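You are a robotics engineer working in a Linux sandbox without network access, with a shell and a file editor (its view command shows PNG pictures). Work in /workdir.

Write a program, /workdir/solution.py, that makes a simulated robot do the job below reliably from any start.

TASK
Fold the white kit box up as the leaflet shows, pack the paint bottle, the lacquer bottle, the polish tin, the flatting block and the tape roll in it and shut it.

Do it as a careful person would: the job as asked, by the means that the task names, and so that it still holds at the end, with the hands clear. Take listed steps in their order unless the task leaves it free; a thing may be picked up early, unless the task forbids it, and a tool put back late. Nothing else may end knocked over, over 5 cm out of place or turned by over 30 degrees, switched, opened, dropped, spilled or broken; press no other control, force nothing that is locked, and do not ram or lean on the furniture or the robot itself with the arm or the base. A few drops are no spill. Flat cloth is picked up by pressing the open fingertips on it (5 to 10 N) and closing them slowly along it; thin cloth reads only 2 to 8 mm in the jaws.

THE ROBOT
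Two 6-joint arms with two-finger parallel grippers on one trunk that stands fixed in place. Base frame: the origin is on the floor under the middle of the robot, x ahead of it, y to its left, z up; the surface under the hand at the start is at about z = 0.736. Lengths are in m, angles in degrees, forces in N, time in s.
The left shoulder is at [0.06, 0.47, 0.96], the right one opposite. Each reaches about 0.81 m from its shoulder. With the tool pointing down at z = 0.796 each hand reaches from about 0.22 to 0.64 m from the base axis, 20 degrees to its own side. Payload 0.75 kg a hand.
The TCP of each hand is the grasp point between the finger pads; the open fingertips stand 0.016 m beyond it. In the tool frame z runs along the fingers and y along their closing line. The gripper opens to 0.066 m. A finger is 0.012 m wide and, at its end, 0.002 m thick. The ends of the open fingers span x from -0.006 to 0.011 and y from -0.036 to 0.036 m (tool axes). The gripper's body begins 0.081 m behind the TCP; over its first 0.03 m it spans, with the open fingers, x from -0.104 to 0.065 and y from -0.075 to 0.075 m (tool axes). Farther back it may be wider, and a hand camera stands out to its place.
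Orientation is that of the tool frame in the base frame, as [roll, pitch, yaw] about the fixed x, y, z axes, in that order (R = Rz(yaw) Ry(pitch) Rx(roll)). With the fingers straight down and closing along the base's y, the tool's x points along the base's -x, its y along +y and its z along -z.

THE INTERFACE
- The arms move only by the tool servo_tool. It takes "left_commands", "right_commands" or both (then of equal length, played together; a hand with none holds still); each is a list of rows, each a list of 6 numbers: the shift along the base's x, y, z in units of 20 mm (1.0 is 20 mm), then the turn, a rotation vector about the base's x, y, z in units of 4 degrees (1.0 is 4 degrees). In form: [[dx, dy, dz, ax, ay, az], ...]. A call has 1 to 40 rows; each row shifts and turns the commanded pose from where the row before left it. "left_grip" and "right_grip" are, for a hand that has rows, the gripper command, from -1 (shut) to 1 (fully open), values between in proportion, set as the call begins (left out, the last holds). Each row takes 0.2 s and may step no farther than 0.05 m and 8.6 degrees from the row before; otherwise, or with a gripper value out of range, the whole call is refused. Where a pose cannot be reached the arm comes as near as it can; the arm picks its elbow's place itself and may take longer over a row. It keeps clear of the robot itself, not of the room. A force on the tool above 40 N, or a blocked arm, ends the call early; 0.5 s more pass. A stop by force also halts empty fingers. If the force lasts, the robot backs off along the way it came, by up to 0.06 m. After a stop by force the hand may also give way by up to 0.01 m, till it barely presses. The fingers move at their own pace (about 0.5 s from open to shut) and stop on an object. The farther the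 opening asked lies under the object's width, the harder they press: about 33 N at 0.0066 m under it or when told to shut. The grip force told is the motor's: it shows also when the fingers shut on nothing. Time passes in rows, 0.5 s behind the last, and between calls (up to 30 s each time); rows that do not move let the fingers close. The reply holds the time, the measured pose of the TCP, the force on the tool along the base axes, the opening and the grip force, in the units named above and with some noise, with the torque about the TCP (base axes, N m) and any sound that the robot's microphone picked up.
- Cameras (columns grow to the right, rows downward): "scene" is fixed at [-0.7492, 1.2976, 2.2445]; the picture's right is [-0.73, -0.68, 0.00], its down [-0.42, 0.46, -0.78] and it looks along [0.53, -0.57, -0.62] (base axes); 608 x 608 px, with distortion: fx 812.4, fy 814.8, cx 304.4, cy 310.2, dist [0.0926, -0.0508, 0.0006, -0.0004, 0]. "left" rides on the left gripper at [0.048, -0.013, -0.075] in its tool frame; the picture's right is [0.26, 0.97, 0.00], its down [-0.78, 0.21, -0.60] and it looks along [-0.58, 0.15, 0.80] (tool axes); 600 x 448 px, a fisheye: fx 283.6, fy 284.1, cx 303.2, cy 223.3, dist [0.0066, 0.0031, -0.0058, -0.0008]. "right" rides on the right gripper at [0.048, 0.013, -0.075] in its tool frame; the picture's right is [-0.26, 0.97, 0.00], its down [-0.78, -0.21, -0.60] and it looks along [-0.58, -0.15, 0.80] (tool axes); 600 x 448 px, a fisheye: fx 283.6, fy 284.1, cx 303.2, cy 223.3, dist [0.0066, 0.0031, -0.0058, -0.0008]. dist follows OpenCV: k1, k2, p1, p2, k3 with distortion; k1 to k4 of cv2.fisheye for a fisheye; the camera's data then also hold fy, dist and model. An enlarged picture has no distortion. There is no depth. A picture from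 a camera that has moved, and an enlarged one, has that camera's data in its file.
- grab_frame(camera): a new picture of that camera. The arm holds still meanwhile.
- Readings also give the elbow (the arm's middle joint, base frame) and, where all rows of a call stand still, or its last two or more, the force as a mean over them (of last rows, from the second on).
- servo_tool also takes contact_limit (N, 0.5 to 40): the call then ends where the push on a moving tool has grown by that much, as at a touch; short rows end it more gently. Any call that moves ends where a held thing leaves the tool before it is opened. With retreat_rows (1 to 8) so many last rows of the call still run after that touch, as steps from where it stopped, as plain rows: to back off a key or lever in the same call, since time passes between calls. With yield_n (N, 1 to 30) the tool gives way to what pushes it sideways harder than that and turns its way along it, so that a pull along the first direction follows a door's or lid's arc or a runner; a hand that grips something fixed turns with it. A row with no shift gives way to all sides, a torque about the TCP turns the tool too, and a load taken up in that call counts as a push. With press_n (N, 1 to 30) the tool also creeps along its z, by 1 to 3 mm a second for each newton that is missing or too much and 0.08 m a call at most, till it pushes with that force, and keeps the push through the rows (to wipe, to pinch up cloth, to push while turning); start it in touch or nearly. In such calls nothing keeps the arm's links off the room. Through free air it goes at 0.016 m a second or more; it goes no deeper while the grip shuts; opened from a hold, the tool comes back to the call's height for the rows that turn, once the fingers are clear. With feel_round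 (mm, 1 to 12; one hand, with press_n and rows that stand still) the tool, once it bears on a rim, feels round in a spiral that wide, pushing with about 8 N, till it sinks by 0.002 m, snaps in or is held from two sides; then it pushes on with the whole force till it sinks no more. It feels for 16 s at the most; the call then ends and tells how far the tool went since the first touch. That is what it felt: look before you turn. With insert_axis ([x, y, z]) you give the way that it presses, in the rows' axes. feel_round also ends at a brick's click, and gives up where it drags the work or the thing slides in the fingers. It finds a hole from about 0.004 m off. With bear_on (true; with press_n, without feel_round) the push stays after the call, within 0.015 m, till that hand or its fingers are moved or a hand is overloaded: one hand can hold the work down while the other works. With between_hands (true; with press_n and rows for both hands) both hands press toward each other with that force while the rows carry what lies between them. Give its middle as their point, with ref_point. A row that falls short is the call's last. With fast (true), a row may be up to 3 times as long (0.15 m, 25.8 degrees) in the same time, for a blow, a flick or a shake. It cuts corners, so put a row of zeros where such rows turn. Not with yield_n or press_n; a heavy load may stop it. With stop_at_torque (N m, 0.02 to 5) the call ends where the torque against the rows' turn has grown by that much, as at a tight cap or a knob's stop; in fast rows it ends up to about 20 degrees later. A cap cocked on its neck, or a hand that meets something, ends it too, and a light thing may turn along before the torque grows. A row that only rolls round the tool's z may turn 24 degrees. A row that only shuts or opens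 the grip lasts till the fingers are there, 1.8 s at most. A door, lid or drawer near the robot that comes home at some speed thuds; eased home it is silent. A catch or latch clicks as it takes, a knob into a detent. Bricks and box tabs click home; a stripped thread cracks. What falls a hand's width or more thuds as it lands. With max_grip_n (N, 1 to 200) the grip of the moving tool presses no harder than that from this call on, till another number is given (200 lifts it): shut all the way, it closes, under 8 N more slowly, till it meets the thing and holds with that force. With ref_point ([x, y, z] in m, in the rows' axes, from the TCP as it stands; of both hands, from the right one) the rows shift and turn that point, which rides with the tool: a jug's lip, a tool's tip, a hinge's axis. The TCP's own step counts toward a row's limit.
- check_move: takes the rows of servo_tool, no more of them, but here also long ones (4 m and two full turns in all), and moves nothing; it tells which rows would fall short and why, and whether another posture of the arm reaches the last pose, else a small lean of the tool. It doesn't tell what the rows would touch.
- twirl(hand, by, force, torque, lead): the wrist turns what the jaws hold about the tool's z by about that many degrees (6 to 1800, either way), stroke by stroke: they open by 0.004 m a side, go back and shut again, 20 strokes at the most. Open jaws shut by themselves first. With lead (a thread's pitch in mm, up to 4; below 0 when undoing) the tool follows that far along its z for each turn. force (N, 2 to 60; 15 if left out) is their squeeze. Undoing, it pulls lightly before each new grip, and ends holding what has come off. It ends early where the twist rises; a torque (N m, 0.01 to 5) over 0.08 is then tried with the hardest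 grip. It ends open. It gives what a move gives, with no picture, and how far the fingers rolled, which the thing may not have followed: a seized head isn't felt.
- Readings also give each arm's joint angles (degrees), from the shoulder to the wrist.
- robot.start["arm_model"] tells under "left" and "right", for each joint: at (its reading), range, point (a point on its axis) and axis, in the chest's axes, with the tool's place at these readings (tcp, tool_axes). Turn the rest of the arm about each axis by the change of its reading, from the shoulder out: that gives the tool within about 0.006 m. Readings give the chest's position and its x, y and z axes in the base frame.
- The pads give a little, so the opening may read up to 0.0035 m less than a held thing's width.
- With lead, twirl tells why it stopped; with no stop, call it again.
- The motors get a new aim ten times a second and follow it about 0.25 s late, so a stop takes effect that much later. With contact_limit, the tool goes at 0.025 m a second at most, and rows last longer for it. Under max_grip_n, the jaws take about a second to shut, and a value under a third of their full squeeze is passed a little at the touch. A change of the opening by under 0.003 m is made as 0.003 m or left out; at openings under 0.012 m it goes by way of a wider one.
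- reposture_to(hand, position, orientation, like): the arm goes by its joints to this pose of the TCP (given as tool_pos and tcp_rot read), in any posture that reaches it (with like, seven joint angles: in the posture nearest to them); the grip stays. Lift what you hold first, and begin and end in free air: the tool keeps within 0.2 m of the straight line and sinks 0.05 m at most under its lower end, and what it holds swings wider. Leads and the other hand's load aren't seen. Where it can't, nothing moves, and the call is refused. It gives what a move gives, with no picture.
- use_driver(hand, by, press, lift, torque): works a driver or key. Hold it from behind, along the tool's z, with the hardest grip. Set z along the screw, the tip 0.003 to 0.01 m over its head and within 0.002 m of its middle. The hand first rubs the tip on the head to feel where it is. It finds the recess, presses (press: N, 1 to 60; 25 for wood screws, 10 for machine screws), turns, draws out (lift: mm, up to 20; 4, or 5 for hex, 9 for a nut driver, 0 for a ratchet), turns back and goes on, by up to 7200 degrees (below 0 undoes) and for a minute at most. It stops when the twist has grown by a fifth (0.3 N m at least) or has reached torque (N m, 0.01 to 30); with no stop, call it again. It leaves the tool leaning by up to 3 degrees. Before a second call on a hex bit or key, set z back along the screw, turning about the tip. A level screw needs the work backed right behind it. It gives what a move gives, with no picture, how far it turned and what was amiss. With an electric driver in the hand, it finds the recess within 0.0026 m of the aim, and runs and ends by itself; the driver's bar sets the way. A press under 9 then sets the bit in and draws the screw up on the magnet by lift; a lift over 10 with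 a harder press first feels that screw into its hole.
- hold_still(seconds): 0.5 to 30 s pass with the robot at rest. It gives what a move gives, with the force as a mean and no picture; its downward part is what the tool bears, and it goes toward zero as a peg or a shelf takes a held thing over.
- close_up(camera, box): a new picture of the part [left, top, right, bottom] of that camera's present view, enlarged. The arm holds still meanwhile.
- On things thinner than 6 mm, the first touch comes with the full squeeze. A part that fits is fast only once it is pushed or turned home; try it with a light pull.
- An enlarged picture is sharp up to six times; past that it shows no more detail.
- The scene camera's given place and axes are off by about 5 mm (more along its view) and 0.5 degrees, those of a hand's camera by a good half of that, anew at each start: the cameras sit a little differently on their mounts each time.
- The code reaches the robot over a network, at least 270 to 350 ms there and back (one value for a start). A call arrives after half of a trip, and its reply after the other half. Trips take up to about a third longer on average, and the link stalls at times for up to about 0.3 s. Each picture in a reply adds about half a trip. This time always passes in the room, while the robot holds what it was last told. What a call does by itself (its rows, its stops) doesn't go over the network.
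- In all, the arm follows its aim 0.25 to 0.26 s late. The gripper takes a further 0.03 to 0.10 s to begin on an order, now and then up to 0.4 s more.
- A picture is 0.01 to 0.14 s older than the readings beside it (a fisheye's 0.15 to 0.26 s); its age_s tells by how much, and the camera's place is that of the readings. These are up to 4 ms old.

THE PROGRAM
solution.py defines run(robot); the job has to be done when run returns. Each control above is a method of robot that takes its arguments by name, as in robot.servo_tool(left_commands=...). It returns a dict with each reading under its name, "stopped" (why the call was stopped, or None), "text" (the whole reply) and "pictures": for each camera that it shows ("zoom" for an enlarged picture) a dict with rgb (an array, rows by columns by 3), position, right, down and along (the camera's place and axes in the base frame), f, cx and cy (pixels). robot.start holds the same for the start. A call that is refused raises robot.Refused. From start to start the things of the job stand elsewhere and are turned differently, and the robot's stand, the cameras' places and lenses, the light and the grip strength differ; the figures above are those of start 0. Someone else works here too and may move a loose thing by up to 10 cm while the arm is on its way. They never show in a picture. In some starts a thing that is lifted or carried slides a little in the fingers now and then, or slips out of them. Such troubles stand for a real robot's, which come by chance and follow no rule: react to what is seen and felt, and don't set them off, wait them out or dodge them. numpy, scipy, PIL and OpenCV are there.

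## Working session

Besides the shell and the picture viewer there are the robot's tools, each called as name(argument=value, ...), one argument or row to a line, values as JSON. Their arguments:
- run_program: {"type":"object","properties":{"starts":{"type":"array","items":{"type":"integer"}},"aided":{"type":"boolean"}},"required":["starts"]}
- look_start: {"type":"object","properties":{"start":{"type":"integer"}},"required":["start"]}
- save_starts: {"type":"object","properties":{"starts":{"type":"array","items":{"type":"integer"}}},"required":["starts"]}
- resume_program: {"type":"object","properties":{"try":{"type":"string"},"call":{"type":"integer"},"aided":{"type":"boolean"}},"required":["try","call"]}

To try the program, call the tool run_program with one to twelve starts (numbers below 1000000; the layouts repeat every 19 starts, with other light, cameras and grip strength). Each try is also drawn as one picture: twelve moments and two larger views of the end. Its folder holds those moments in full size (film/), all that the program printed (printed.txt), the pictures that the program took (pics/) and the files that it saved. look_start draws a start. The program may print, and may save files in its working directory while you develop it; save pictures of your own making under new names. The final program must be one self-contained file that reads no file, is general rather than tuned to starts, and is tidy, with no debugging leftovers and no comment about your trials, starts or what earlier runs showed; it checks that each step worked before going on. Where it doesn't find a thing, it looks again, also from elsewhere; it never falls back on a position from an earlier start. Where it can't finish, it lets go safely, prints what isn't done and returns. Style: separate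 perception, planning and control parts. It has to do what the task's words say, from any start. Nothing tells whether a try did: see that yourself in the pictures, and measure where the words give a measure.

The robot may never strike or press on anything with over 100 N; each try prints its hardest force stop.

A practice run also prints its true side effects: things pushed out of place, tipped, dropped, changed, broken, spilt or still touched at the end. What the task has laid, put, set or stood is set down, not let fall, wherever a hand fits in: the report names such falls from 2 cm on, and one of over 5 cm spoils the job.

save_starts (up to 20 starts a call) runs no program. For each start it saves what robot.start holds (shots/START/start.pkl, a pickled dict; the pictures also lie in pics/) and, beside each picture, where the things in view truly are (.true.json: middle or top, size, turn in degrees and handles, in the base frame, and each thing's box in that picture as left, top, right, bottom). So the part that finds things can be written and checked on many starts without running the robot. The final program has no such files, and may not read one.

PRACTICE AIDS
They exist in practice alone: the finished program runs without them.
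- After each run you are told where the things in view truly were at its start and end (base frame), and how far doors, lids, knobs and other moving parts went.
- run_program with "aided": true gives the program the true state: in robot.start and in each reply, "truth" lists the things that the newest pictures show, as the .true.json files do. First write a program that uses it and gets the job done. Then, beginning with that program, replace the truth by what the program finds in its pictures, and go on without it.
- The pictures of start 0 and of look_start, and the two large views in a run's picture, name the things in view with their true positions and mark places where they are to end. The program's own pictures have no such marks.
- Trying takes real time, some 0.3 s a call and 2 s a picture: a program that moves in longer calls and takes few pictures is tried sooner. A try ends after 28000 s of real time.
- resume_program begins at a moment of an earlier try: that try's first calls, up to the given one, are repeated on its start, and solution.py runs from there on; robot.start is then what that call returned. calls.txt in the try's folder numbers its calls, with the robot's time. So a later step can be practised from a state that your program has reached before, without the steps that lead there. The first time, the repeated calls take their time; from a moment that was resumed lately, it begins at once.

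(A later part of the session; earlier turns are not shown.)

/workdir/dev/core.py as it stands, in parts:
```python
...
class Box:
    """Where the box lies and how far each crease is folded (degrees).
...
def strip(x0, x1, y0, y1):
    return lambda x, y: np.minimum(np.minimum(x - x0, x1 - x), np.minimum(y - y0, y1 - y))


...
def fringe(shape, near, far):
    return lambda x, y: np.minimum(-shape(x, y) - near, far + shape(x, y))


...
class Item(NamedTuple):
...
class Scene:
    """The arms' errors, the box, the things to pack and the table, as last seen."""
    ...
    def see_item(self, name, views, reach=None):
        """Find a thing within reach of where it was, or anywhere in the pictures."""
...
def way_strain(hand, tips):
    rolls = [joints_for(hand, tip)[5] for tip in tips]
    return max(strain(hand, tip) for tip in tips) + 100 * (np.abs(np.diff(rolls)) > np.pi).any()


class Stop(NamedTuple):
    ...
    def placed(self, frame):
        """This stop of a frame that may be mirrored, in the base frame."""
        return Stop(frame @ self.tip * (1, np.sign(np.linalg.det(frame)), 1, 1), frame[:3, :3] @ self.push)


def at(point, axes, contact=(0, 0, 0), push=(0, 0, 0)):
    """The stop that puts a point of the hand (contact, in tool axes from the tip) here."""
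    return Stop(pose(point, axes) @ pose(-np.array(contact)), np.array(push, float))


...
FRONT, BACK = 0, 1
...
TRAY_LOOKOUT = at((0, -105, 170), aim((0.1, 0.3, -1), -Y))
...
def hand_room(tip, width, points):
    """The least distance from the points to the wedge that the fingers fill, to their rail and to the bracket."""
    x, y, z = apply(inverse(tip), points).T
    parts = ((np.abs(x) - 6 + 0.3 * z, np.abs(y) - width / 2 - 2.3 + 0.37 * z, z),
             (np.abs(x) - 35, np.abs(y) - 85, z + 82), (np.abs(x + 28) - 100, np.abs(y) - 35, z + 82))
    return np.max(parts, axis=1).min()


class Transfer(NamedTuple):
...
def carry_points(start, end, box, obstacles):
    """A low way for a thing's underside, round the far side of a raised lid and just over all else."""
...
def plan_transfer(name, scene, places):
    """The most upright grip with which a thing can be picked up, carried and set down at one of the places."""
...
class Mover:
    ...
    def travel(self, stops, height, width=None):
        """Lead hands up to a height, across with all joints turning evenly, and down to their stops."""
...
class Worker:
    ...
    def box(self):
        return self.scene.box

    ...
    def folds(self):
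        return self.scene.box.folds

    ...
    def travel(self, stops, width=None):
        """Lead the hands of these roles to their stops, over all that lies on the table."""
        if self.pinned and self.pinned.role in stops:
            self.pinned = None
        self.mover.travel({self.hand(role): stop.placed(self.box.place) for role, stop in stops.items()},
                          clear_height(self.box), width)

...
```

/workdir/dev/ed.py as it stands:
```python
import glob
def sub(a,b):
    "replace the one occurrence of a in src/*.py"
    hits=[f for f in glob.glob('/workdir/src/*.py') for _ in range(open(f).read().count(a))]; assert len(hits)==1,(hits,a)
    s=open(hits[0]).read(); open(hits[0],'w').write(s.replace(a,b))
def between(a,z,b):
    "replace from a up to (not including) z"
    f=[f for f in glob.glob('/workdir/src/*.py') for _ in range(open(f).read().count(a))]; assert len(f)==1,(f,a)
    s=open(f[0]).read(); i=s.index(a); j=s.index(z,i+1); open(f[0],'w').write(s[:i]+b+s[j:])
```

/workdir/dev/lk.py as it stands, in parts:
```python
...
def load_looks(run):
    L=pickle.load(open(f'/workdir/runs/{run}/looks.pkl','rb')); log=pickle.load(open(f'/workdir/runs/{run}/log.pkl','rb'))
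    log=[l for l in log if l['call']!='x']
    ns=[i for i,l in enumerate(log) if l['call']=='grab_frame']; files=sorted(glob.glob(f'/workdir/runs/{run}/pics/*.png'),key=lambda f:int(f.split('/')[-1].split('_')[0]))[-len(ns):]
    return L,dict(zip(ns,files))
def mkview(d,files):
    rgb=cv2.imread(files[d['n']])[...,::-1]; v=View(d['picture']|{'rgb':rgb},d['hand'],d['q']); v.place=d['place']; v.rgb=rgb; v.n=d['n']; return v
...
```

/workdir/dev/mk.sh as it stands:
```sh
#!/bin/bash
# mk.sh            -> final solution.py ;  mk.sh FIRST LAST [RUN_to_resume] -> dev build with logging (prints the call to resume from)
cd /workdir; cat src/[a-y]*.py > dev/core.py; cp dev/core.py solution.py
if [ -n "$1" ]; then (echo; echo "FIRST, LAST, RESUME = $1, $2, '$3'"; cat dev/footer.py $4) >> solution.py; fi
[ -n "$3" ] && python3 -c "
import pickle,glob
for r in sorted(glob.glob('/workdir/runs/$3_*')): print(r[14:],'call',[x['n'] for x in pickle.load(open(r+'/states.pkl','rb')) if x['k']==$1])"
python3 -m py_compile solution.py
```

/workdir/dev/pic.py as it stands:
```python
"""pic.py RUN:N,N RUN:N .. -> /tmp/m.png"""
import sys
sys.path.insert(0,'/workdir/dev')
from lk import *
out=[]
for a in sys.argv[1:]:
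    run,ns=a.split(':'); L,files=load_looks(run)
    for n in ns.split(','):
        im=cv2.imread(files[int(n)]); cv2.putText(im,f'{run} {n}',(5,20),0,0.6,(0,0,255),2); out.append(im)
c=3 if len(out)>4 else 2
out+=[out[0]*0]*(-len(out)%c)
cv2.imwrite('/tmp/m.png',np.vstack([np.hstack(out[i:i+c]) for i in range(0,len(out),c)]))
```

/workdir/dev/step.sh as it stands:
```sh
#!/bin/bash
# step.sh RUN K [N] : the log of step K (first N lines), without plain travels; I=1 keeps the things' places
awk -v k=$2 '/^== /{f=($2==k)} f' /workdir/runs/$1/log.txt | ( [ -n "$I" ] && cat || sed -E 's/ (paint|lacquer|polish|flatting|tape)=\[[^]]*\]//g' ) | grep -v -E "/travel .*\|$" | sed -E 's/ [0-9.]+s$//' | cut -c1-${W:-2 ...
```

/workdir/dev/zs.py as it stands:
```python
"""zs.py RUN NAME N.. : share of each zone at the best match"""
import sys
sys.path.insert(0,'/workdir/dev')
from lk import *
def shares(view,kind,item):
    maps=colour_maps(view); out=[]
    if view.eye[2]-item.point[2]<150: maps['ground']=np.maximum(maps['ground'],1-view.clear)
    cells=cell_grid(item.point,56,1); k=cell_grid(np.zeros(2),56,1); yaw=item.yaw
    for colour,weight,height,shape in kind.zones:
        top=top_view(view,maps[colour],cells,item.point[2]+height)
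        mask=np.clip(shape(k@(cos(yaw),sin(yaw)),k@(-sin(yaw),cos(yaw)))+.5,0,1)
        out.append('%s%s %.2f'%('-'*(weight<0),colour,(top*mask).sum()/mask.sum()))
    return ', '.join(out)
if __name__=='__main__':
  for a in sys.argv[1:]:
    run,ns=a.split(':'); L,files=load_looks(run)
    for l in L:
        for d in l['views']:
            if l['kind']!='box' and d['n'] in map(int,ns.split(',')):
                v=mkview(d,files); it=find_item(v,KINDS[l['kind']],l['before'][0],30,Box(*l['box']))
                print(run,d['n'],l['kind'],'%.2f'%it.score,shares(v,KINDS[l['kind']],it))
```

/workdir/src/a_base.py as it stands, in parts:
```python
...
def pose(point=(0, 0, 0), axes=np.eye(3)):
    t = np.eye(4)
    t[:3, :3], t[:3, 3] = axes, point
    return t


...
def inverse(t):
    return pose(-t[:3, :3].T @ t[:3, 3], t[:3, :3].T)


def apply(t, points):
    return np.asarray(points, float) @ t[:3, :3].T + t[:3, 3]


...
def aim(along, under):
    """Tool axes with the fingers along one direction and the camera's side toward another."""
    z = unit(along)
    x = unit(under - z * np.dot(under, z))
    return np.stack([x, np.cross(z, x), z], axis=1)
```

```bash
cd /workdir && python3 dev/pic.py 079_start45:377,432 079_start32:365,368 079_start47:335,435 079_start48:378,381; for s in 32:17 47:15 48:16; do I=1 dev/step.sh 079_start${s%:*} ${s#*:} | grep -E "ITEM|=\[" | cut -c1-170 | head -7; done
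```

```text
ITEM paint bottle 363 ok [320. -329. 742.9] 69 0.95 d [-9. -3.] 0
364 approach/travel r[-82 -301 35] e[-3 -3 -2] F[2 0 6] w48 | paint=[399 -283 754 69 0]
ITEM paint bottle 365 BAD
ITEM paint bottle 368 BAD
ITEM paint bottle 371 ok [390.2 -286.4 742.9] 69 0.97 d [-8.8 -3.4] 0
ITEM paint bottle 381 ok [391.2 -286.4 742.9] 69 0.94 d [-7.8 -3.4] 0
ITEM paint bottle 383 ok [392.2 -286.4 742.9] 68 0.86 d [-6.8 -3.4] -2
ITEM polish tin 333 ok [411.2 -403.6 738.5] 0 0.85 d [-6.8 -2.6] 0
334 approach/travel r[14 -363 34] e[-1 0 -3] F[3 0 5] w66 | polish=[452 -486 747 -77 0]
ITEM polish tin 335 BAD
ITEM polish tin 338 BAD
ITEM polish tin 341 ok [445.4 -487.1 738.5] 0 0.79 d [-6.6 -1.1] 0
ITEM polish tin 351 ok [445.4 -487.1 738.5] 0 0.84 d [-6.6 -1.1] 0
ITEM polish tin 353 ok [445.4 -487.1 738.5] 0 0.85 d [-6.6 -1.1] 0
ITEM lacquer bottle 376 ok [549.9 -425.8 732.6] 76 0.84 d [1.9 2.2] 0
377 approach/travel r[155 -394 30] e[-4 -2 -6] F[-1 0 3] w48 | lacquer=[586 -385 743 76 0]
ITEM lacquer bottle 378 BAD
ITEM lacquer bottle 381 BAD
ITEM lacquer bottle 384 ok [584.3 -383.6 732.6] 75 0.55 d [-1.7 1.4] -1
ITEM lacquer bottle 394 ok [587.3 -383.6 732.6] 76 0.83 d [1.3 1.4] 0
ITEM lacquer bottle 396 ok [588.3 -382.6 732.6] 76 0.62 d [2.3 2.4] 0
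```

View /tmp/m.png

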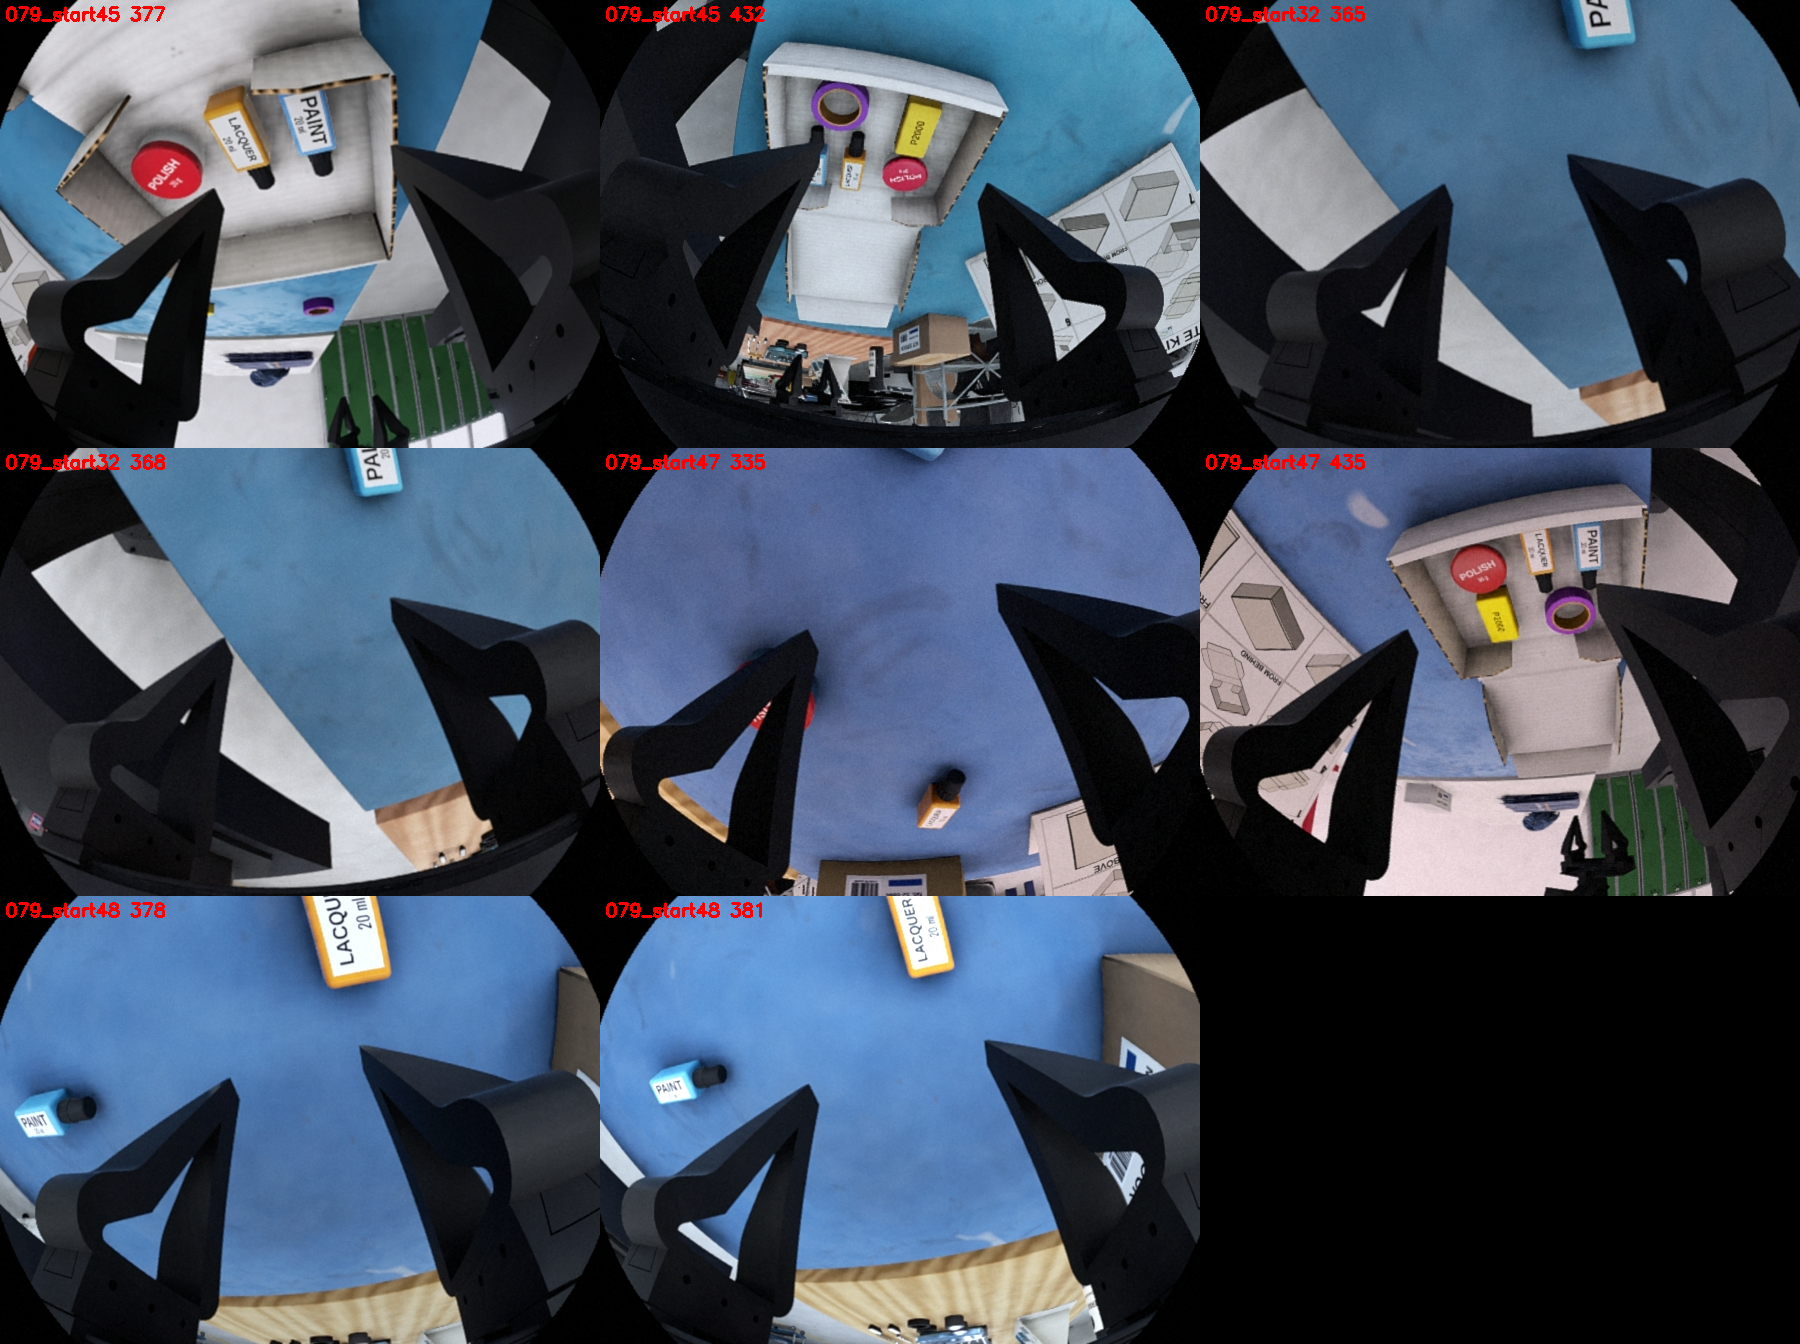

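```bash
cd /workdir && cat dev/evl.py | head -40; cat > dev/evi.py <<'EOF'
"""evi.py RUNPREFIX.. : replay bottle looks; print those whose outcome changes + error stats"""
import sys,glob
sys.path.insert(0,'/workdir/dev')
from lk import *
from multiprocessing import Pool
def one(r):
    cv2.setNumThreads(1); L,files=load_looks(r); out=[]
    for l in L:
        if 'bottle' in l['kind'] and l['truth']:
            sc=Scene(); sc.box=Box(*l['box'])
            if l['before']: sc.items[l['kind']]=Item(*l['before'])
            ok=sc.see_item(l['kind'],[mkview(d,files) for d in l['views']],l['reach']); i=sc.items.get(l['kind'])
            d=np.linalg.norm(i.point-l['after'][0]) if ok and l['ok'] else np.nan
            e=np.linalg.norm(i.point[:2]-np.array(l['truth']['centre'][:2])*1e3) if ok else np.nan
            out.append((r,l['views'][0]['n'],l['kind'],l['ok'],ok,l['after'][2] if l['ok'] else 0,i.score if ok else 0,d,e))
    return out
if __name__=='__main__':
    R=[r[14:] for a in sys.argv[1:] for r in sorted(glob.glob(f'/workdir/runs/{a}*'))]
    O=sum(Pool(6).map(one,R),[])
    for o in O:
        if o[3]!=o[4] or not o[4] or o[7]>2.5 or o[8]>14: print(*o[:5],*np.round(o[5:],2))
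    print(len(O),'shift pct',np.nanpercentile([o[7] for o in O],[50,90,99]),'score pct',np.percentile([o[6] for o in O if o[4]],[0,5,25,50]))
EOF
PYTHONPATH=dev python3 - <<'EOF'
from ed import sub, between
between('    cap = strip(15, 36, -5.5, 5.5)', '            ("black", 1, 13, cap)', '''    cap, label = strip(15, 36, -5.5, 5.5), strip(-34.5, 9, -9, 9)
    return [(body, 1, 22, label), (border, 0.4, 22, strip(-37, 11, 9, 12)),
            (border, 0.4, 22, strip(-37, 11, -12, -9)), (border, 1, 22, fringe(label, 0, 3)),
''')
EOF
dev/mk.sh 0 99; nproc; time OMP_NUM_THREADS=1 python3 dev/evi.py 079 072
```

```text
"""evl.py RUNS.. : replay all box looks of these runs with the present core; prints the outliers and totals"""
import sys; sys.path.insert(0,'/workdir/dev')
from lk import *
import core
from multiprocessing import Pool
np.set_printoptions(precision=1,suppress=True)
def do(run):
    L,files=load_looks(run); out=[]
    for l in L:
        if l['kind']!='box' or not l['truth']: continue
        sc=Scene(); sc.box=Box(*l['before']); fits=[]
        def fit(*a): r=fit_box(*a); fits.append(r[1]); return r
        core.fit_box=fit
        ok=sc.see_box([mkview(d,files) for d in l['views']],l['searches']); t=l['truth']
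        names=sorted({n for c in l['searches'] for n in c[0]}-t['stale']-{'rim','inner'})
        out.append((run,[d['n'] for d in l['views']],max(fits[1::2]),sc.box.spot-t['spot'],{n:(round(sc.box.folds[n]),round(t['folds'][n])) for n in names if n in t['folds']}))
    m=np.median([o[3] for o in out],axis=0)
    return [(r,n,f,d-m,a) for r,n,f,d,a in out]
if __name__=='__main__':
    runs=[r.split('/')[-1] for a in sys.argv[1:] for r in sorted(glob.glob(f'/workdir/runs/{a}*'))]
    R=sum(Pool(2).map(do,runs,1),[])
    for r,n,f,d,a in R:
        if f<.7 or (np.abs(d)>(2.5,2.5,1.5)).any() or any(abs(x-y)>5 for x,y in a.values()): print(r,n,'%.2f'%f,d,a)
    print(len(R),'fit',np.percentile([r[2]*100 for r in R],[0,5,25,50]),'rms*10',np.sqrt(np.mean([r[3]**2 for r in R],axis=0))*10)
2
079_start32 365 paint bottle False False 0.0 0.0 nan nan
079_start32 368 paint bottle False False 0.0 0.0 nan nan
079_start45 377 paint bottle False True 0.0 0.42 nan 0.93
079_start45 432 paint bottle False True 0.0 0.45 nan 0.95
079_start47 435 lacquer bottle False False 0.0 0.0 nan nan
079_start47 435 paint bottle True False 0.35 0.0 nan nan
079_start48 378 lacquer bottle False False 0.0 0.0 nan nan
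079_start48 381 lacquer bottle False False 0.0 0.0 nan nan
079_start48 466 lacquer bottle True True 0.39 0.73 22.85 0.95
072_start21 448 paint bottle False True 0.0 0.57 nan 3.8
072_start21 457 paint bottle False True 0.0 0.55 nan 3.8
072_start22 439 paint bottle False True 0.0 0.43 nan 7.02
072_start22 448 paint bottle False True 0.0 0.43 nan 7.02
072_start24 392 paint bottle False True 0.0 0.49 nan 8.36
072_start24 401 paint bottle False True 0.0 0.48 nan 7.36
072_start29 352 paint bottle False True 0.0 0.56 nan 1.08
072_start29 358 paint bottle False True 0.0 0.57 nan 1.08
072_start29 361 paint bottle False False 0.0 0.0 nan nan
072_start29 380 paint bottle False True 0.0 0.58 nan 0.93
072_start29 383 paint bottle False False 0.0 0.0 nan nan
072_start29 402 paint bottle False True 0.0 0.54 nan 1.09
072_start29 405 paint bottle False False 0.0 0.0 nan nan
072_start29 426 paint bottle False True 0.0 0.39 nan 1.01
072_start29 429 paint bottle False True 0.0 0.55 nan 1.01
072_start29 432 paint bottle False False 0.0 0.0 nan nan
072_start29 451 paint bottle False True 0.0 0.61 nan 0.74
072_start29 454 paint bottle False False 0.0 0.0 nan nan
072_start29 473 paint bottle False True 0.0 0.56 nan 0.6
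072_start29 476 paint bottle False False 0.0 0.0 nan nan
072_start29 495 paint bottle False True 0.0 0.56 nan 1.25
072_start29 498 paint bottle False False 0.0 0.0 nan nan
072_start29 519 paint bottle False True 0.0 0.62 nan 1.44
072_start29 522 paint bottle False False 0.0 0.0 nan nan
072_start29 543 paint bottle False True 0.0 0.43 nan 1.37
072_start29 546 paint bottle False True 0.0 0.59 nan 0.11
072_start29 549 paint bottle False False 0.0 0.0 nan nan
072_start29 570 paint bottle False True 0.0 0.36 nan 1.93
072_start29 575 paint bottle False True 0.0 0.38 nan 1.32
072_start29 578 paint bottle False True 0.0 0.6 nan 0.55
072_start29 581 paint bottle False False 0.0 0.0 nan nan
072_start29 604 paint bottle False True 0.0 0.33 nan 1.67
072_start29 607 paint bottle False True 0.0 0.56 nan 0.74
072_start29 610 paint bottle False False 0.0 0.0 nan nan
072_start29 629 paint bottle False True 0.0 0.59 nan 0.58
072_start29 632 paint bottle False False 0.0 0.0 nan nan
072_start29 651 paint bottle False True 0.0 0.58 nan 0.9
072_start29 654 paint bottle False False 0.0 0.0 nan nan
072_start29 675 paint bottle False True 0.0 0.38 nan 1.59
072_start29 680 paint bottle False True 0.0 0.38 nan 0.33
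072_start30 479 paint bottle False True 0.0 0.75 nan 2.71
072_start30 488 paint bottle False True 0.0 0.71 nan 2.71
072_start30 499 paint bottle False True 0.0 0.49 nan 2.71
072_start30 504 paint bottle False True 0.0 0.48 nan 2.71
072_start30 509 paint bottle False True 0.0 0.49 nan 2.71
072_start30 514 paint bottle False True 0.0 0.5 nan 2.71
072_start31 430 paint bottle False True 0.0 0.51 nan 2.87
072_start31 439 paint bottle False True 0.0 0.52 nan 2.87
072_start31 448 paint bottle False True 0.0 0.54 nan 2.87
072_start31 451 paint bottle False False 0.0 0.0 nan nan
287 shift pct [0.         1.41421356 2.23606798] score pct [0.33242145 0.44233725 0.64079344 0.8014313 ]
real	7m25.127s
user	12m5.654s
sys	0m7.164s
```

```bash
cd /workdir && python3 dev/zs.py 072_start29:426,604,361 072_start22:439 072_start24:392 079_start45:377 079_start47:437 | grep paint; python3 dev/pic.py 072_start29:426,361 072_start22:439 079_start47:437; grep -n "light" src/b2_see.py
```

```text
072_start29 361 paint bottle 0.15 paint 0.75, blue 0.42, blue 0.59, blue 0.49, black 0.86, -black 0.11, ground 0.80
072_start29 426 paint bottle 0.39 paint 0.88, blue 0.82, blue 0.94, blue 0.89, black 1.00, -black 0.24, ground 0.82
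072_start29 604 paint bottle 0.33 paint 0.87, blue 0.84, blue 0.89, blue 0.87, black 0.98, -black 0.28, ground 0.85
072_start22 439 paint bottle 0.35 paint 0.89, blue 0.81, blue 0.94, blue 0.84, black 0.84, -black 0.22, ground 0.51
072_start24 392 paint bottle 0.41 paint 0.97, blue 0.90, blue 0.98, blue 0.91, black 0.82, -black 0.23, ground 0.57
079_start45 377 paint bottle 0.42 paint 0.90, blue 0.82, blue 0.85, blue 0.65, black 0.83, -black 0.00, ground 0.85
079_start47 437 paint bottle 0.23 paint 0.85, blue 0.71, blue 0.89, blue 0.68, black 0.98, -black 0.11, ground 0.39
20:        self.light = rgb / np.median(rgb[least >= np.percentile(least, 97)], axis=0)  # 1 where it is white
21:        self.shade = self.light.min(axis=2)
22:        robot = cv2.morphologyEx(np.uint8(self.light.max(axis=2) < 0.3), cv2.MORPH_OPEN, disc(3))
```

View /tmp/m.png

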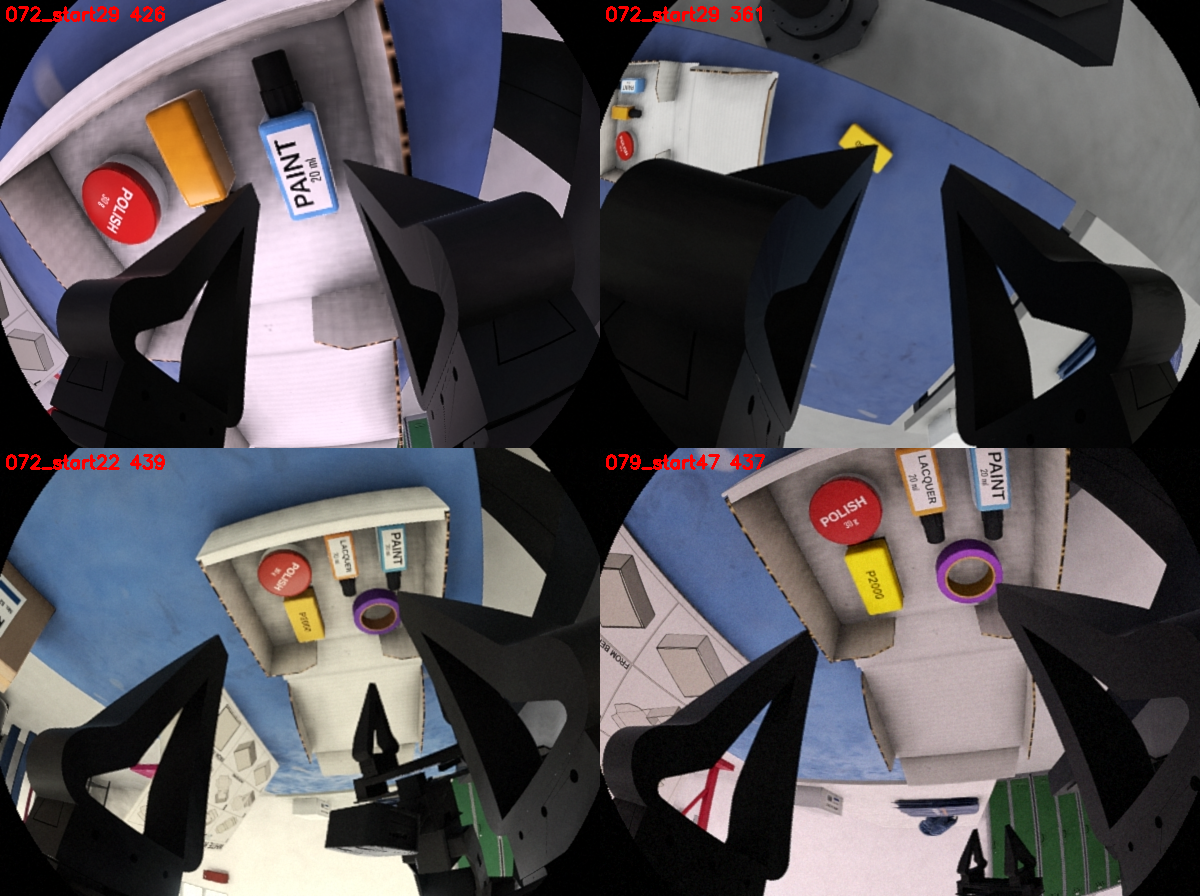

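```bash
cd /workdir && PYTHONPATH=dev python3 - <<'EOF'
from ed import sub, between
sub('"black": value < 0.3}', '"black": value < 0.22}')
sub('''TRAY_LOOKOUT = at((0, -105, 170), aim((0.1, 0.3, -1), -Y))
''', '''TRAY_LOOKOUT = at((0, -105, 170), aim((0.1, 0.3, -1), -Y))
STEEP_LOOKOUT = at((0, -45, 150), aim((0.1, 0, -1), -Y))
''')
sub('self.travel({FRONT: TRAY_LOOKOUT.placed(pose((0, 75, -30)))})', 'self.travel({FRONT: STEEP_LOOKOUT})')
between('def carry_points(start', '    points = np.vstack([np.linspace(a, b', '''def carry_points(start, end, box, obstacles, detour):
    """A way for a thing's underside, just over all else; the detour keeps it low by going round a raised lid."""
    x, y, _ = apply(inverse(box.place), start)
    corners = [start, end]
    if detour and box.folds["back"] > 8 and y > 150:
        corners[1:1] = apply(box.place, [(165, 360, 0), (165, 140, 0)] if x < 150 and y > 300 else [(165, 140, 0)])
''')
sub('''class Transfer(NamedTuple):
    hand: str
''', '''class Transfer(NamedTuple):
    cost: float
    hand: str
''')
sub('''def plan_transfer(name, scene, places):
    """The most upright grip with which a thing can be picked up, carried and set down at one of the places."""
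''', '''def plan_transfer(name, scene, places):
    """How to bring a thing to one of the places: by the low way, unless that strains the arm."""
    low = plan_along(name, scene, places, True)
    if low is None or low.cost < 40:
        return low
    high = plan_along(name, scene, places, False)
    return high if high.cost < low.cost - 60 else low


def plan_along(name, scene, places, detour):
    """The most upright grip with which a thing can be picked up, carried and set down."""
''')
sub('points = carry_points(item.point, places[0].point, box, obstacles)', 'points = carry_points(item.point, places[0].point, box, obstacles, detour)')
between('    best, best_cost = None, np.inf\n    for cost, by', '        shares = np.linspace(0, 1, (len', '''    best = None
    for cost, by, width, grip, place in sorted(options, key=lambda option: option[0]):
        if best and cost > best.cost:
            break
''')
between('        on_way = way_strain(hand, way)', '    return best', '''        cost += 20 * (way_strain(hand, way) + max(-min(hand_room(tip, kind.width, obstacles) for tip in way[1:-1:2]), 0))
        if best is None or cost < best.cost:
            best = Transfer(cost, hand, width, way, place)
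''')
EOF
dev/mk.sh 0 99; python3 dev/zs.py 072_start29:426,604 072_start22:439 072_start24:392 079_start45:377 079_start48:384,396 079_start32:371 | grep bottle; time timeout 550 python3 dev/dry.py 6,8,15 2 21 2>&1 | cut -c1-200 | tail -40
```

```text
072_start29 426 paint bottle 0.55 paint 0.88, blue 0.82, blue 0.94, blue 0.89, black 1.00, -black 0.11, ground 0.82
072_start29 604 paint bottle 0.53 paint 0.87, blue 0.81, blue 0.91, blue 0.87, black 1.00, -black 0.11, ground 0.85
072_start22 439 lacquer bottle 0.74 lacquer 1.00, orange 0.98, orange 0.98, orange 0.92, black 0.84, -black 0.01, ground 0.70
072_start22 439 paint bottle 0.37 paint 0.89, blue 0.81, blue 0.94, blue 0.84, black 0.82, -black 0.18, ground 0.51
072_start24 392 lacquer bottle 0.78 lacquer 1.00, orange 0.99, orange 0.99, orange 0.92, black 0.87, -black 0.01, ground 0.78
072_start24 392 paint bottle 0.52 paint 0.98, blue 0.90, blue 0.96, blue 0.88, black 0.86, -black 0.14, ground 0.57
079_start45 377 paint bottle 0.41 paint 0.90, blue 0.82, blue 0.85, blue 0.65, black 0.81, -black 0.00, ground 0.85
079_start48 384 lacquer bottle 0.00 lacquer 0.00, orange 0.00, orange 0.00, orange 0.00, black 0.00, -black 0.00, ground 0.00
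079_start48 396 lacquer bottle 0.21 lacquer 1.00, orange 0.74, orange 0.88, orange 0.75, black 0.36, -black 0.00, ground 0.96
079_start32 371 paint bottle 0.00 paint 0.00, blue 0.00, blue 0.00, blue 0.00, black 0.00, -black 0.00, ground 0.00
  !! pack:1545/transfer:1507/approach:1495/hover_over:1488/travel:1355 {'l -xmax': -651}
  !! pack:1545/transfer:1507/approach:1499/travel:1355 {'l -xmax': -651}
  !! pack:1545/transfer:1510 {'l -xmax': -651}
  !! pack:1545/transfer:1513/carry:1525 {'l -xmax': -651}
  !! shut:1795/fold_lid_over:1775 {'r rail/lid': 3}
START 15
  !! fold_leaf:1635/pry:1623 {'l rail/r rail': 17}
  !! fold_leaf:1635/pry:1623 {'l rail/r rail': 15}
  !! fold_leaf:1635/pry:1623 {'l rail/r rail': 17}
  !! fold_leaf:1635/pry:1623 {'l rail/r rail': 17}
  !! fold_leaf:1635/pry:1623 {'l rail/r rail': 17}
  !! fold_leaf:1635/pry:1623 {'l rail/r rail': 17}
  !! fold_leaf:1635/pry:1623 {'l rail/r rail': 17}
  !! fold_leaf:1635/pry:1623 {'l rail/r rail': 15}
  !! fold_leaf:1635/pry:1623 {'l rail/r rail': 14}
  !! fold_leaf:1635/pry:1623 {'l rail/r rail': 12}
  !! fold_leaf:1635/pry:1623 {'l rail/r rail': 14}
  !! fold_leaf:1635/pry:1623 {'l rail/r rail': 17}
  !! fold_leaf:1635/pry:1623 {'l rail/r f-': 14}
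  !! fold_ear:1662 {'l mount/r mount': 14}
  !! fold_ear:1664 {'l mount/r mount': 15}
TROUBLE the inner wall doesn't fold down
  !! fold_leaf:1635/pry:1615/pin:1427 {'r cam/back ear-': 7}
  !! fold_leaf:1635/pry:1615/pin:1426/travel:1406/travel:1349 {'r cam/back ear-': 7}
  !! raise_back_wall:1754/pin:1427 {'r cam/inner': 7}
  !! raise_back_wall:1763/inspect:1421/travel:1406/travel:1349 {'r cam/inner': 7}
  !! pack:1545/transfer:1507/approach:1495/hover_over:1488/travel:1355 {'r -xmax': -687, 'r q3': 11}
  !! pack:1545/transfer:1507/approach:1499/travel:1355 {'r -xmax': -687}
  !! pack:1545/transfer:1510 {'r -xmax': -687}
  !! pack:1545/transfer:1513/carry:1525 {'r -xmax': -687}
  !! pack:1545/transfer:1507/approach:1495/hover_over:1488/travel:1355 {'r -xmax': -698}
  !! pack:1545/transfer:1507/approach:1499/travel:1355 {'r -xmax': -698}
  !! pack:1545/transfer:1510 {'r -xmax': -698}
  !! pack:1545/transfer:1513/carry:1525 {'r -xmax': -698}
  !! pack:1545/transfer:1513/carry:1525 {'l -xmax': -641}
  !! pack:1545/transfer:1507/approach:1495/hover_over:1488/travel:1355 {'l -xmax': -703}
  !! pack:1545/transfer:1507/approach:1499/travel:1355 {'l -xmax': -710}
  !! pack:1545/transfer:1510 {'l -xmax': -716}
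  !! pack:1545/transfer:1513/carry:1525 {'l -xmax': -716}
  !! shut:1795/fold_lid_over:1775 {'l rail/lid': 3}
real	0m15.736s
user	0m15.835s
sys	0m0.046s
```

```bash
cd /workdir && PYTHONPATH=dev python3 - <<'EOF'
from ed import sub, between
sub('"black": value < 0.22}', '"dark": value < 0.33, "black": value < 0.22}')
sub('("black", 1, 13, cap)', '("dark", 1, 13, cap)')
EOF
dev/mk.sh 0 99; python3 dev/zs.py 079_start48:396 | grep bottle
```

```text
079_start48 396 lacquer bottle 0.65 lacquer 1.00, orange 0.77, orange 0.88, orange 0.85, dark 1.00, -black 0.00, ground 0.93
```

run_program(
  starts=[33,34,36,37,39,40,41,42,43,44,46,49],
  aided=true,
)

```text
start 33: the program ran to its end; ended at 1256 s after 570 calls; force stops 0; side effects: none; picture: runs/087_start33/film.png
truly, at the start (base frame, m): white kit box middle [0.466, -0.007, 0.747], turned 3.0 degrees; paint bottle middle [0.321, -0.262, 0.757], turned 102.0 degrees; white kit box inside top [0.466, -0.005, 0.749], turned 3.0 degrees; lacquer bottle middle [0.519, -0.316, 0.757], turned 152.0 degrees; polish tin middle [0.425, -0.308, 0.756], turned -71.0 degrees; flatting block middle [0.542, 0.494, 0.756], turned -17.0 degrees; tape roll middle [0.327, 0.301, 0.755], turned -45.0 degrees; white kit box left front ear middle [0.35, -0.125, 0.747], turned to -0.0 degrees (shut 90.0, open 0.0); white kit box left back ear middle [0.339, 0.099, 0.747], turned to 0.0 degrees (shut 90.0, open 0.0); white kit box left lid wing middle [0.344, 0.21, 0.747], turned to 0.0 degrees (shut 90.0, open 0.0); white kit box inner wall middle [0.475, -0.176, 0.747], turned to -0.0 degrees (shut 90.0, open 0.0); white kit box wall top middle [0.473, -0.148, 0.747], turned to -0.0 degrees (shut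 90.0, open 0.0); white kit box front wall middle [0.472, -0.119, 0.747], turned to -0.0 degrees (shut 90.0, open 0.0); white kit box back wall middle [0.461, 0.105, 0.747], turned to -0.0 degrees (shut 90.0, open 0.0); white kit box lid middle [0.455, 0.212, 0.747], turned to 0.0 degrees (shut 90.0, open 0.0); white kit box left side middle [0.344, -0.013, 0.747], turned to 0.0 degrees (shut 90.0, open 0.0)
truly, at the end (base frame, m): white kit box middle [0.42, -0.048, 0.747], turned 0.0 degrees; white kit box wall top middle [0.419, -0.131, 0.799], turned to 79.1 degrees (shut 90.0, open 0.0); white kit box front wall middle [0.419, -0.134, 0.773], turned to 89.5 degrees (shut 90.0, open 0.0); white kit box inner wall middle [0.419, -0.127, 0.774], turned to 99.9 degrees (shut 90.0, open 0.0); white kit box left side middle [0.323, -0.047, 0.773], turned to 89.4 degrees (shut 90.0, open 0.0); white kit box left lid wing middle [0.33, -0.043, 0.777], turned to 95.8 degrees (shut 90.0, open 0.0); white kit box lid middle [0.42, -0.041, 0.797], turned to 93.4 degrees (shut 90.0, open 0.0); white kit box left back ear middle [0.351, 0.036, 0.773], turned to 89.6 degrees (shut 90.0, open 0.0); white kit box back wall middle [0.42, 0.04, 0.773], turned to 87.6 degrees (shut 90.0, open 0.0); white kit box right side middle [0.516, -0.048, 0.773], turned to 89.4 degrees (shut 90.0, open 0.0)
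truly, parts that move: white kit box left front ear turns from 90 (shut) to 0 (open) degrees: -0 at the start, -19.4 to 150.2 on the way, 89.6 at the end; white kit box left back ear turns from 90 (shut) to 0 (open) degrees: 0 at the start, -7.7 to 148.1 on the way, 89.6 at the end; white kit box left lid wing turns from 90 (shut) to 0 (open) degrees: 0 at the start, 0 to 161.4 on the way, 95.8 at the end; white kit box inner wall turns from 90 (shut) to 0 (open) degrees: -0 at the start, -0 to 120 on the way, 99.9 at the end; white kit box wall top turns from 90 (shut) to 0 (open) degrees: -0 at the start, -0 to 82.4 on the way, 79.1 at the end; white kit box front wall turns from 90 (shut) to 0 (open) degrees: -0 at the start, -0 to 91.8 on the way, 89.5 at the end; white kit box back wall turns from 90 (shut) to 0 (open) degrees: -0 at the start, -0.2 to 90.5 on the way, 87.6 at the end; white kit box lid turns from 90 (shut) to 0 (open) degrees: 0 at the start, -2.4 to 93.4 on the way, 93.4 at the end
shut the lid: the lid doesn't stay down
shut the lid: the lid doesn't stay down

start 34: the program ran to its end; ended at 1083 s after 479 calls; force stops 0; side effects: none; picture: runs/087_start34/film.png
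truly, at the start (base frame, m): white kit box middle [0.473, -0.014, 0.737], turned 9.0 degrees; paint bottle middle [0.373, -0.342, 0.746], turned -122.0 degrees; white kit box inside top [0.473, -0.012, 0.738], turned 9.0 degrees; lacquer bottle middle [0.519, -0.406, 0.746], turned 169.0 degrees; polish tin middle [0.575, -0.271, 0.745], turned -45.0 degrees; flatting block middle [0.482, 0.398, 0.745], turned 123.0 degrees; tape roll middle [0.593, 0.423, 0.744], turned 48.0 degrees; white kit box left lid wing middle [0.329, 0.189, 0.737], turned to 0.0 degrees (shut 90.0, open 0.0); white kit box lid middle [0.44, 0.203, 0.737], turned to -0.0 degrees (shut 90.0, open 0.0); white kit box left back ear middle [0.336, 0.078, 0.737], turned to 0.0 degrees (shut 90.0, open 0.0); white kit box back wall middle [0.456, 0.097, 0.737], turned to -0.0 degrees (shut 90.0, open 0.0); white kit box lid flap middle [0.425, 0.304, 0.737], turned to 0.0 degrees (shut 90.0, open 0.0); white kit box right lid wing middle [0.55, 0.223, 0.737], turned to 0.0 degrees (shut 90.0, open 0.0); white kit box left side middle [0.353, -0.032, 0.737], turned to 0.0 degrees (shut 90.0, open 0.0); white kit box right back ear middle [0.577, 0.115, 0.737], turned to 0.0 degrees (shut 90.0, open 0.0); white kit box left front ear middle [0.37, -0.143, 0.737], turned to -0.0 degrees (shut 90.0, open 0.0)
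truly, at the end (base frame, m): white kit box middle [0.403, -0.041, 0.737], turned -1.0 degrees; paint bottle middle [0.344, -0.068, 0.749], turned -90.0 degrees; white kit box inside top [0.403, -0.039, 0.738], turned -1.0 degrees; lacquer bottle middle [0.388, -0.069, 0.749], turned 90.0 degrees; polish tin middle [0.447, -0.069, 0.748], turned 44.0 degrees; flatting block middle [0.445, -0.008, 0.748], turned 89.0 degrees; tape roll middle [0.368, 0.009, 0.747], turned 134.0 degrees; white kit box lid flap middle [0.406, 0.253, 0.832], turned to 53.0 degrees (shut 90.0, open 0.0); white kit box left lid wing middle [0.314, 0.167, 0.803], turned to 94.1 degrees (shut 90.0, open 0.0); white kit box lid middle [0.405, 0.17, 0.784], turned to -2.2 degrees (shut 90.0, open 0.0); white kit box wall top middle [0.402, -0.124, 0.788], turned to 78.4 degrees (shut 90.0, open 0.0); white kit box right lid wing middle [0.495, 0.166, 0.803], turned to 95.5 degrees (shut 90.0, open 0.0); white kit box left front ear middle [0.334, -0.123, 0.763], turned to 89.9 degrees (shut 90.0, open 0.0); white kit box front wall middle [0.402, -0.127, 0.762], turned to 89.6 degrees (shut 90.0, open 0.0); white kit box inner wall middle [0.402, -0.12, 0.764], turned to 100.6 degrees (shut 90.0, open 0.0); white kit box right front ear middle [0.47, -0.125, 0.763], turned to 89.6 degrees (shut 90.0, open 0.0)
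truly, parts that move: white kit box left lid wing turns from 90 (shut) to 0 (open) degrees: 0 at the start, -0.7 to 158 on the way, 94.1 at the end; white kit box lid turns from 90 (shut) to 0 (open) degrees: -0 at the start, -2.3 to 0.4 on the way, -2.2 at the end; white kit box left back ear turns from 90 (shut) to 0 (open) degrees: 0 at the start, -7.4 to 145.9 on the way, 82.9 at the end; white kit box back wall turns from 90 (shut) to 0 (open) degrees: -0 at the start, -0.6 to 67.7 on the way, 22.2 at the end; white kit box lid flap turns from 90 (shut) to 0 (open) degrees: 0 at the start, 0 to 95 on the way, 53 at the end; white kit box right lid wing turns from 90 (shut) to 0 (open) degrees: 0 at the start, 0 to 160.8 on the way, 95.5 at the end; white kit box left side turns from 90 (shut) to 0 (open) degrees: 0 at the start, 0 to 142.9 on the way, 88.5 at the end; white kit box right back ear turns from 90 (shut) to 0 (open) degrees: 0 at the start, -0.7 to 147.3 on the way, 87.8 at the end

start 36: the program ran to its end; ended at 1282 s after 582 calls; force stops 0; side effects: none; picture: runs/087_start36/film.png
truly, at the start (base frame, m): white kit box middle [0.484, -0.065, 0.744], turned -13.0 degrees; paint bottle middle [0.361, -0.506, 0.754], turned -32.0 degrees; white kit box inside top [0.485, -0.064, 0.746], turned -13.0 degrees; lacquer bottle middle [0.32, -0.287, 0.754], turned 47.0 degrees; polish tin middle [0.479, -0.453, 0.753], turned 72.0 degrees; flatting block middle [0.462, 0.358, 0.753], turned -39.0 degrees; tape roll middle [0.637, 0.331, 0.752], turned -56.0 degrees; white kit box inner wall middle [0.446, -0.231, 0.744], turned to -0.0 degrees (shut 90.0, open 0.0); white kit box wall top middle [0.452, -0.203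, 0.744], turned to -0.0 degrees (shut 90.0, open 0.0); white kit box front wall middle [0.459, -0.175, 0.744], turned to -0.0 degrees (shut 90.0, open 0.0); white kit box left back ear middle [0.391, 0.071, 0.744], turned to 0.0 degrees (shut 90.0, open 0.0); white kit box left front ear middle [0.34, -0.147, 0.744], turned to -0.0 degrees (shut 90.0, open 0.0); white kit box right front ear middle [0.578, -0.203, 0.744], turned to -0.0 degrees (shut 90.0, open 0.0); white kit box left side middle [0.365, -0.038, 0.744], turned to 0.0 degrees (shut 90.0, open 0.0); white kit box left lid wing middle [0.426, 0.177, 0.744], turned to 0.0 degrees (shut 90.0, open 0.0); white kit box back wall middle [0.51, 0.044, 0.744], turned to -0.0 degrees (shut 90.0, open 0.0)
truly, at the end (base frame, m): white kit box wall top middle [0.412, -0.145, 0.796], turned to 87.2 degrees (shut 90.0, open 0.0); white kit box front wall middle [0.412, -0.148, 0.77], turned to 89.4 degrees (shut 90.0, open 0.0); white kit box inner wall middle [0.412, -0.141, 0.771], turned to 91.9 degrees (shut 90.0, open 0.0); white kit box lid flap middle [0.412, -0.136, 0.773], turned to 86.8 degrees (shut 90.0, open 0.0); white kit box left side middle [0.314, -0.063, 0.77], turned to 89.3 degrees (shut 90.0, open 0.0); white kit box lid middle [0.411, -0.054, 0.795], turned to 92.9 degrees (shut 90.0, open 0.0); white kit box left lid wing middle [0.32, -0.058, 0.775], turned to 93.6 degrees (shut 90.0, open 0.0); white kit box back wall middle [0.41, 0.026, 0.77], turned to 87.6 degrees (shut 90.0, open 0.0); white kit box right side middle [0.508, -0.06, 0.77], turned to 89.3 degrees (shut 90.0, open 0.0); leaflet middle [0.774, -0.207, 0.875], turned -100.0 degrees
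truly, parts that move: white kit box inner wall turns from 90 (shut) to 0 (open) degrees: -0 at the start, -0.1 to 110.4 on the way, 91.9 at the end; white kit box wall top turns from 90 (shut) to 0 (open) degrees: -0 at the start, -0 to 97.6 on the way, 87.2 at the end; white kit box front wall turns from 90 (shut) to 0 (open) degrees: -0 at the start, -0 to 95.3 on the way, 89.4 at the end; white kit box left back ear turns from 90 (shut) to 0 (open) degrees: 0 at the start, -8.4 to 146.9 on the way, 89.5 at the end; white kit box left front ear turns from 90 (shut) to 0 (open) degrees: -0 at the start, -20.5 to 151.5 on the way, 89.6 at the end; white kit box right front ear turns from 90 (shut) to 0 (open) degrees: -0 at the start, -12.5 to 149.1 on the way, 89.6 at the end; white kit box left side turns from 90 (shut) to 0 (open) degrees: 0 at the start, 0 to 143.4 on the way, 89.3 at the end; white kit box left lid wing turns from 90 (shut) to 0 (open) degrees: 0 at the start, 0 to 160.5 on the way, 93.6 at the end
lock the front wall: the inner wall isn't in the fingers

start 37: the program ran to its end; ended at 1187 s after 529 calls; force stops 0; side effects: none; picture: runs/087_start37/film.png
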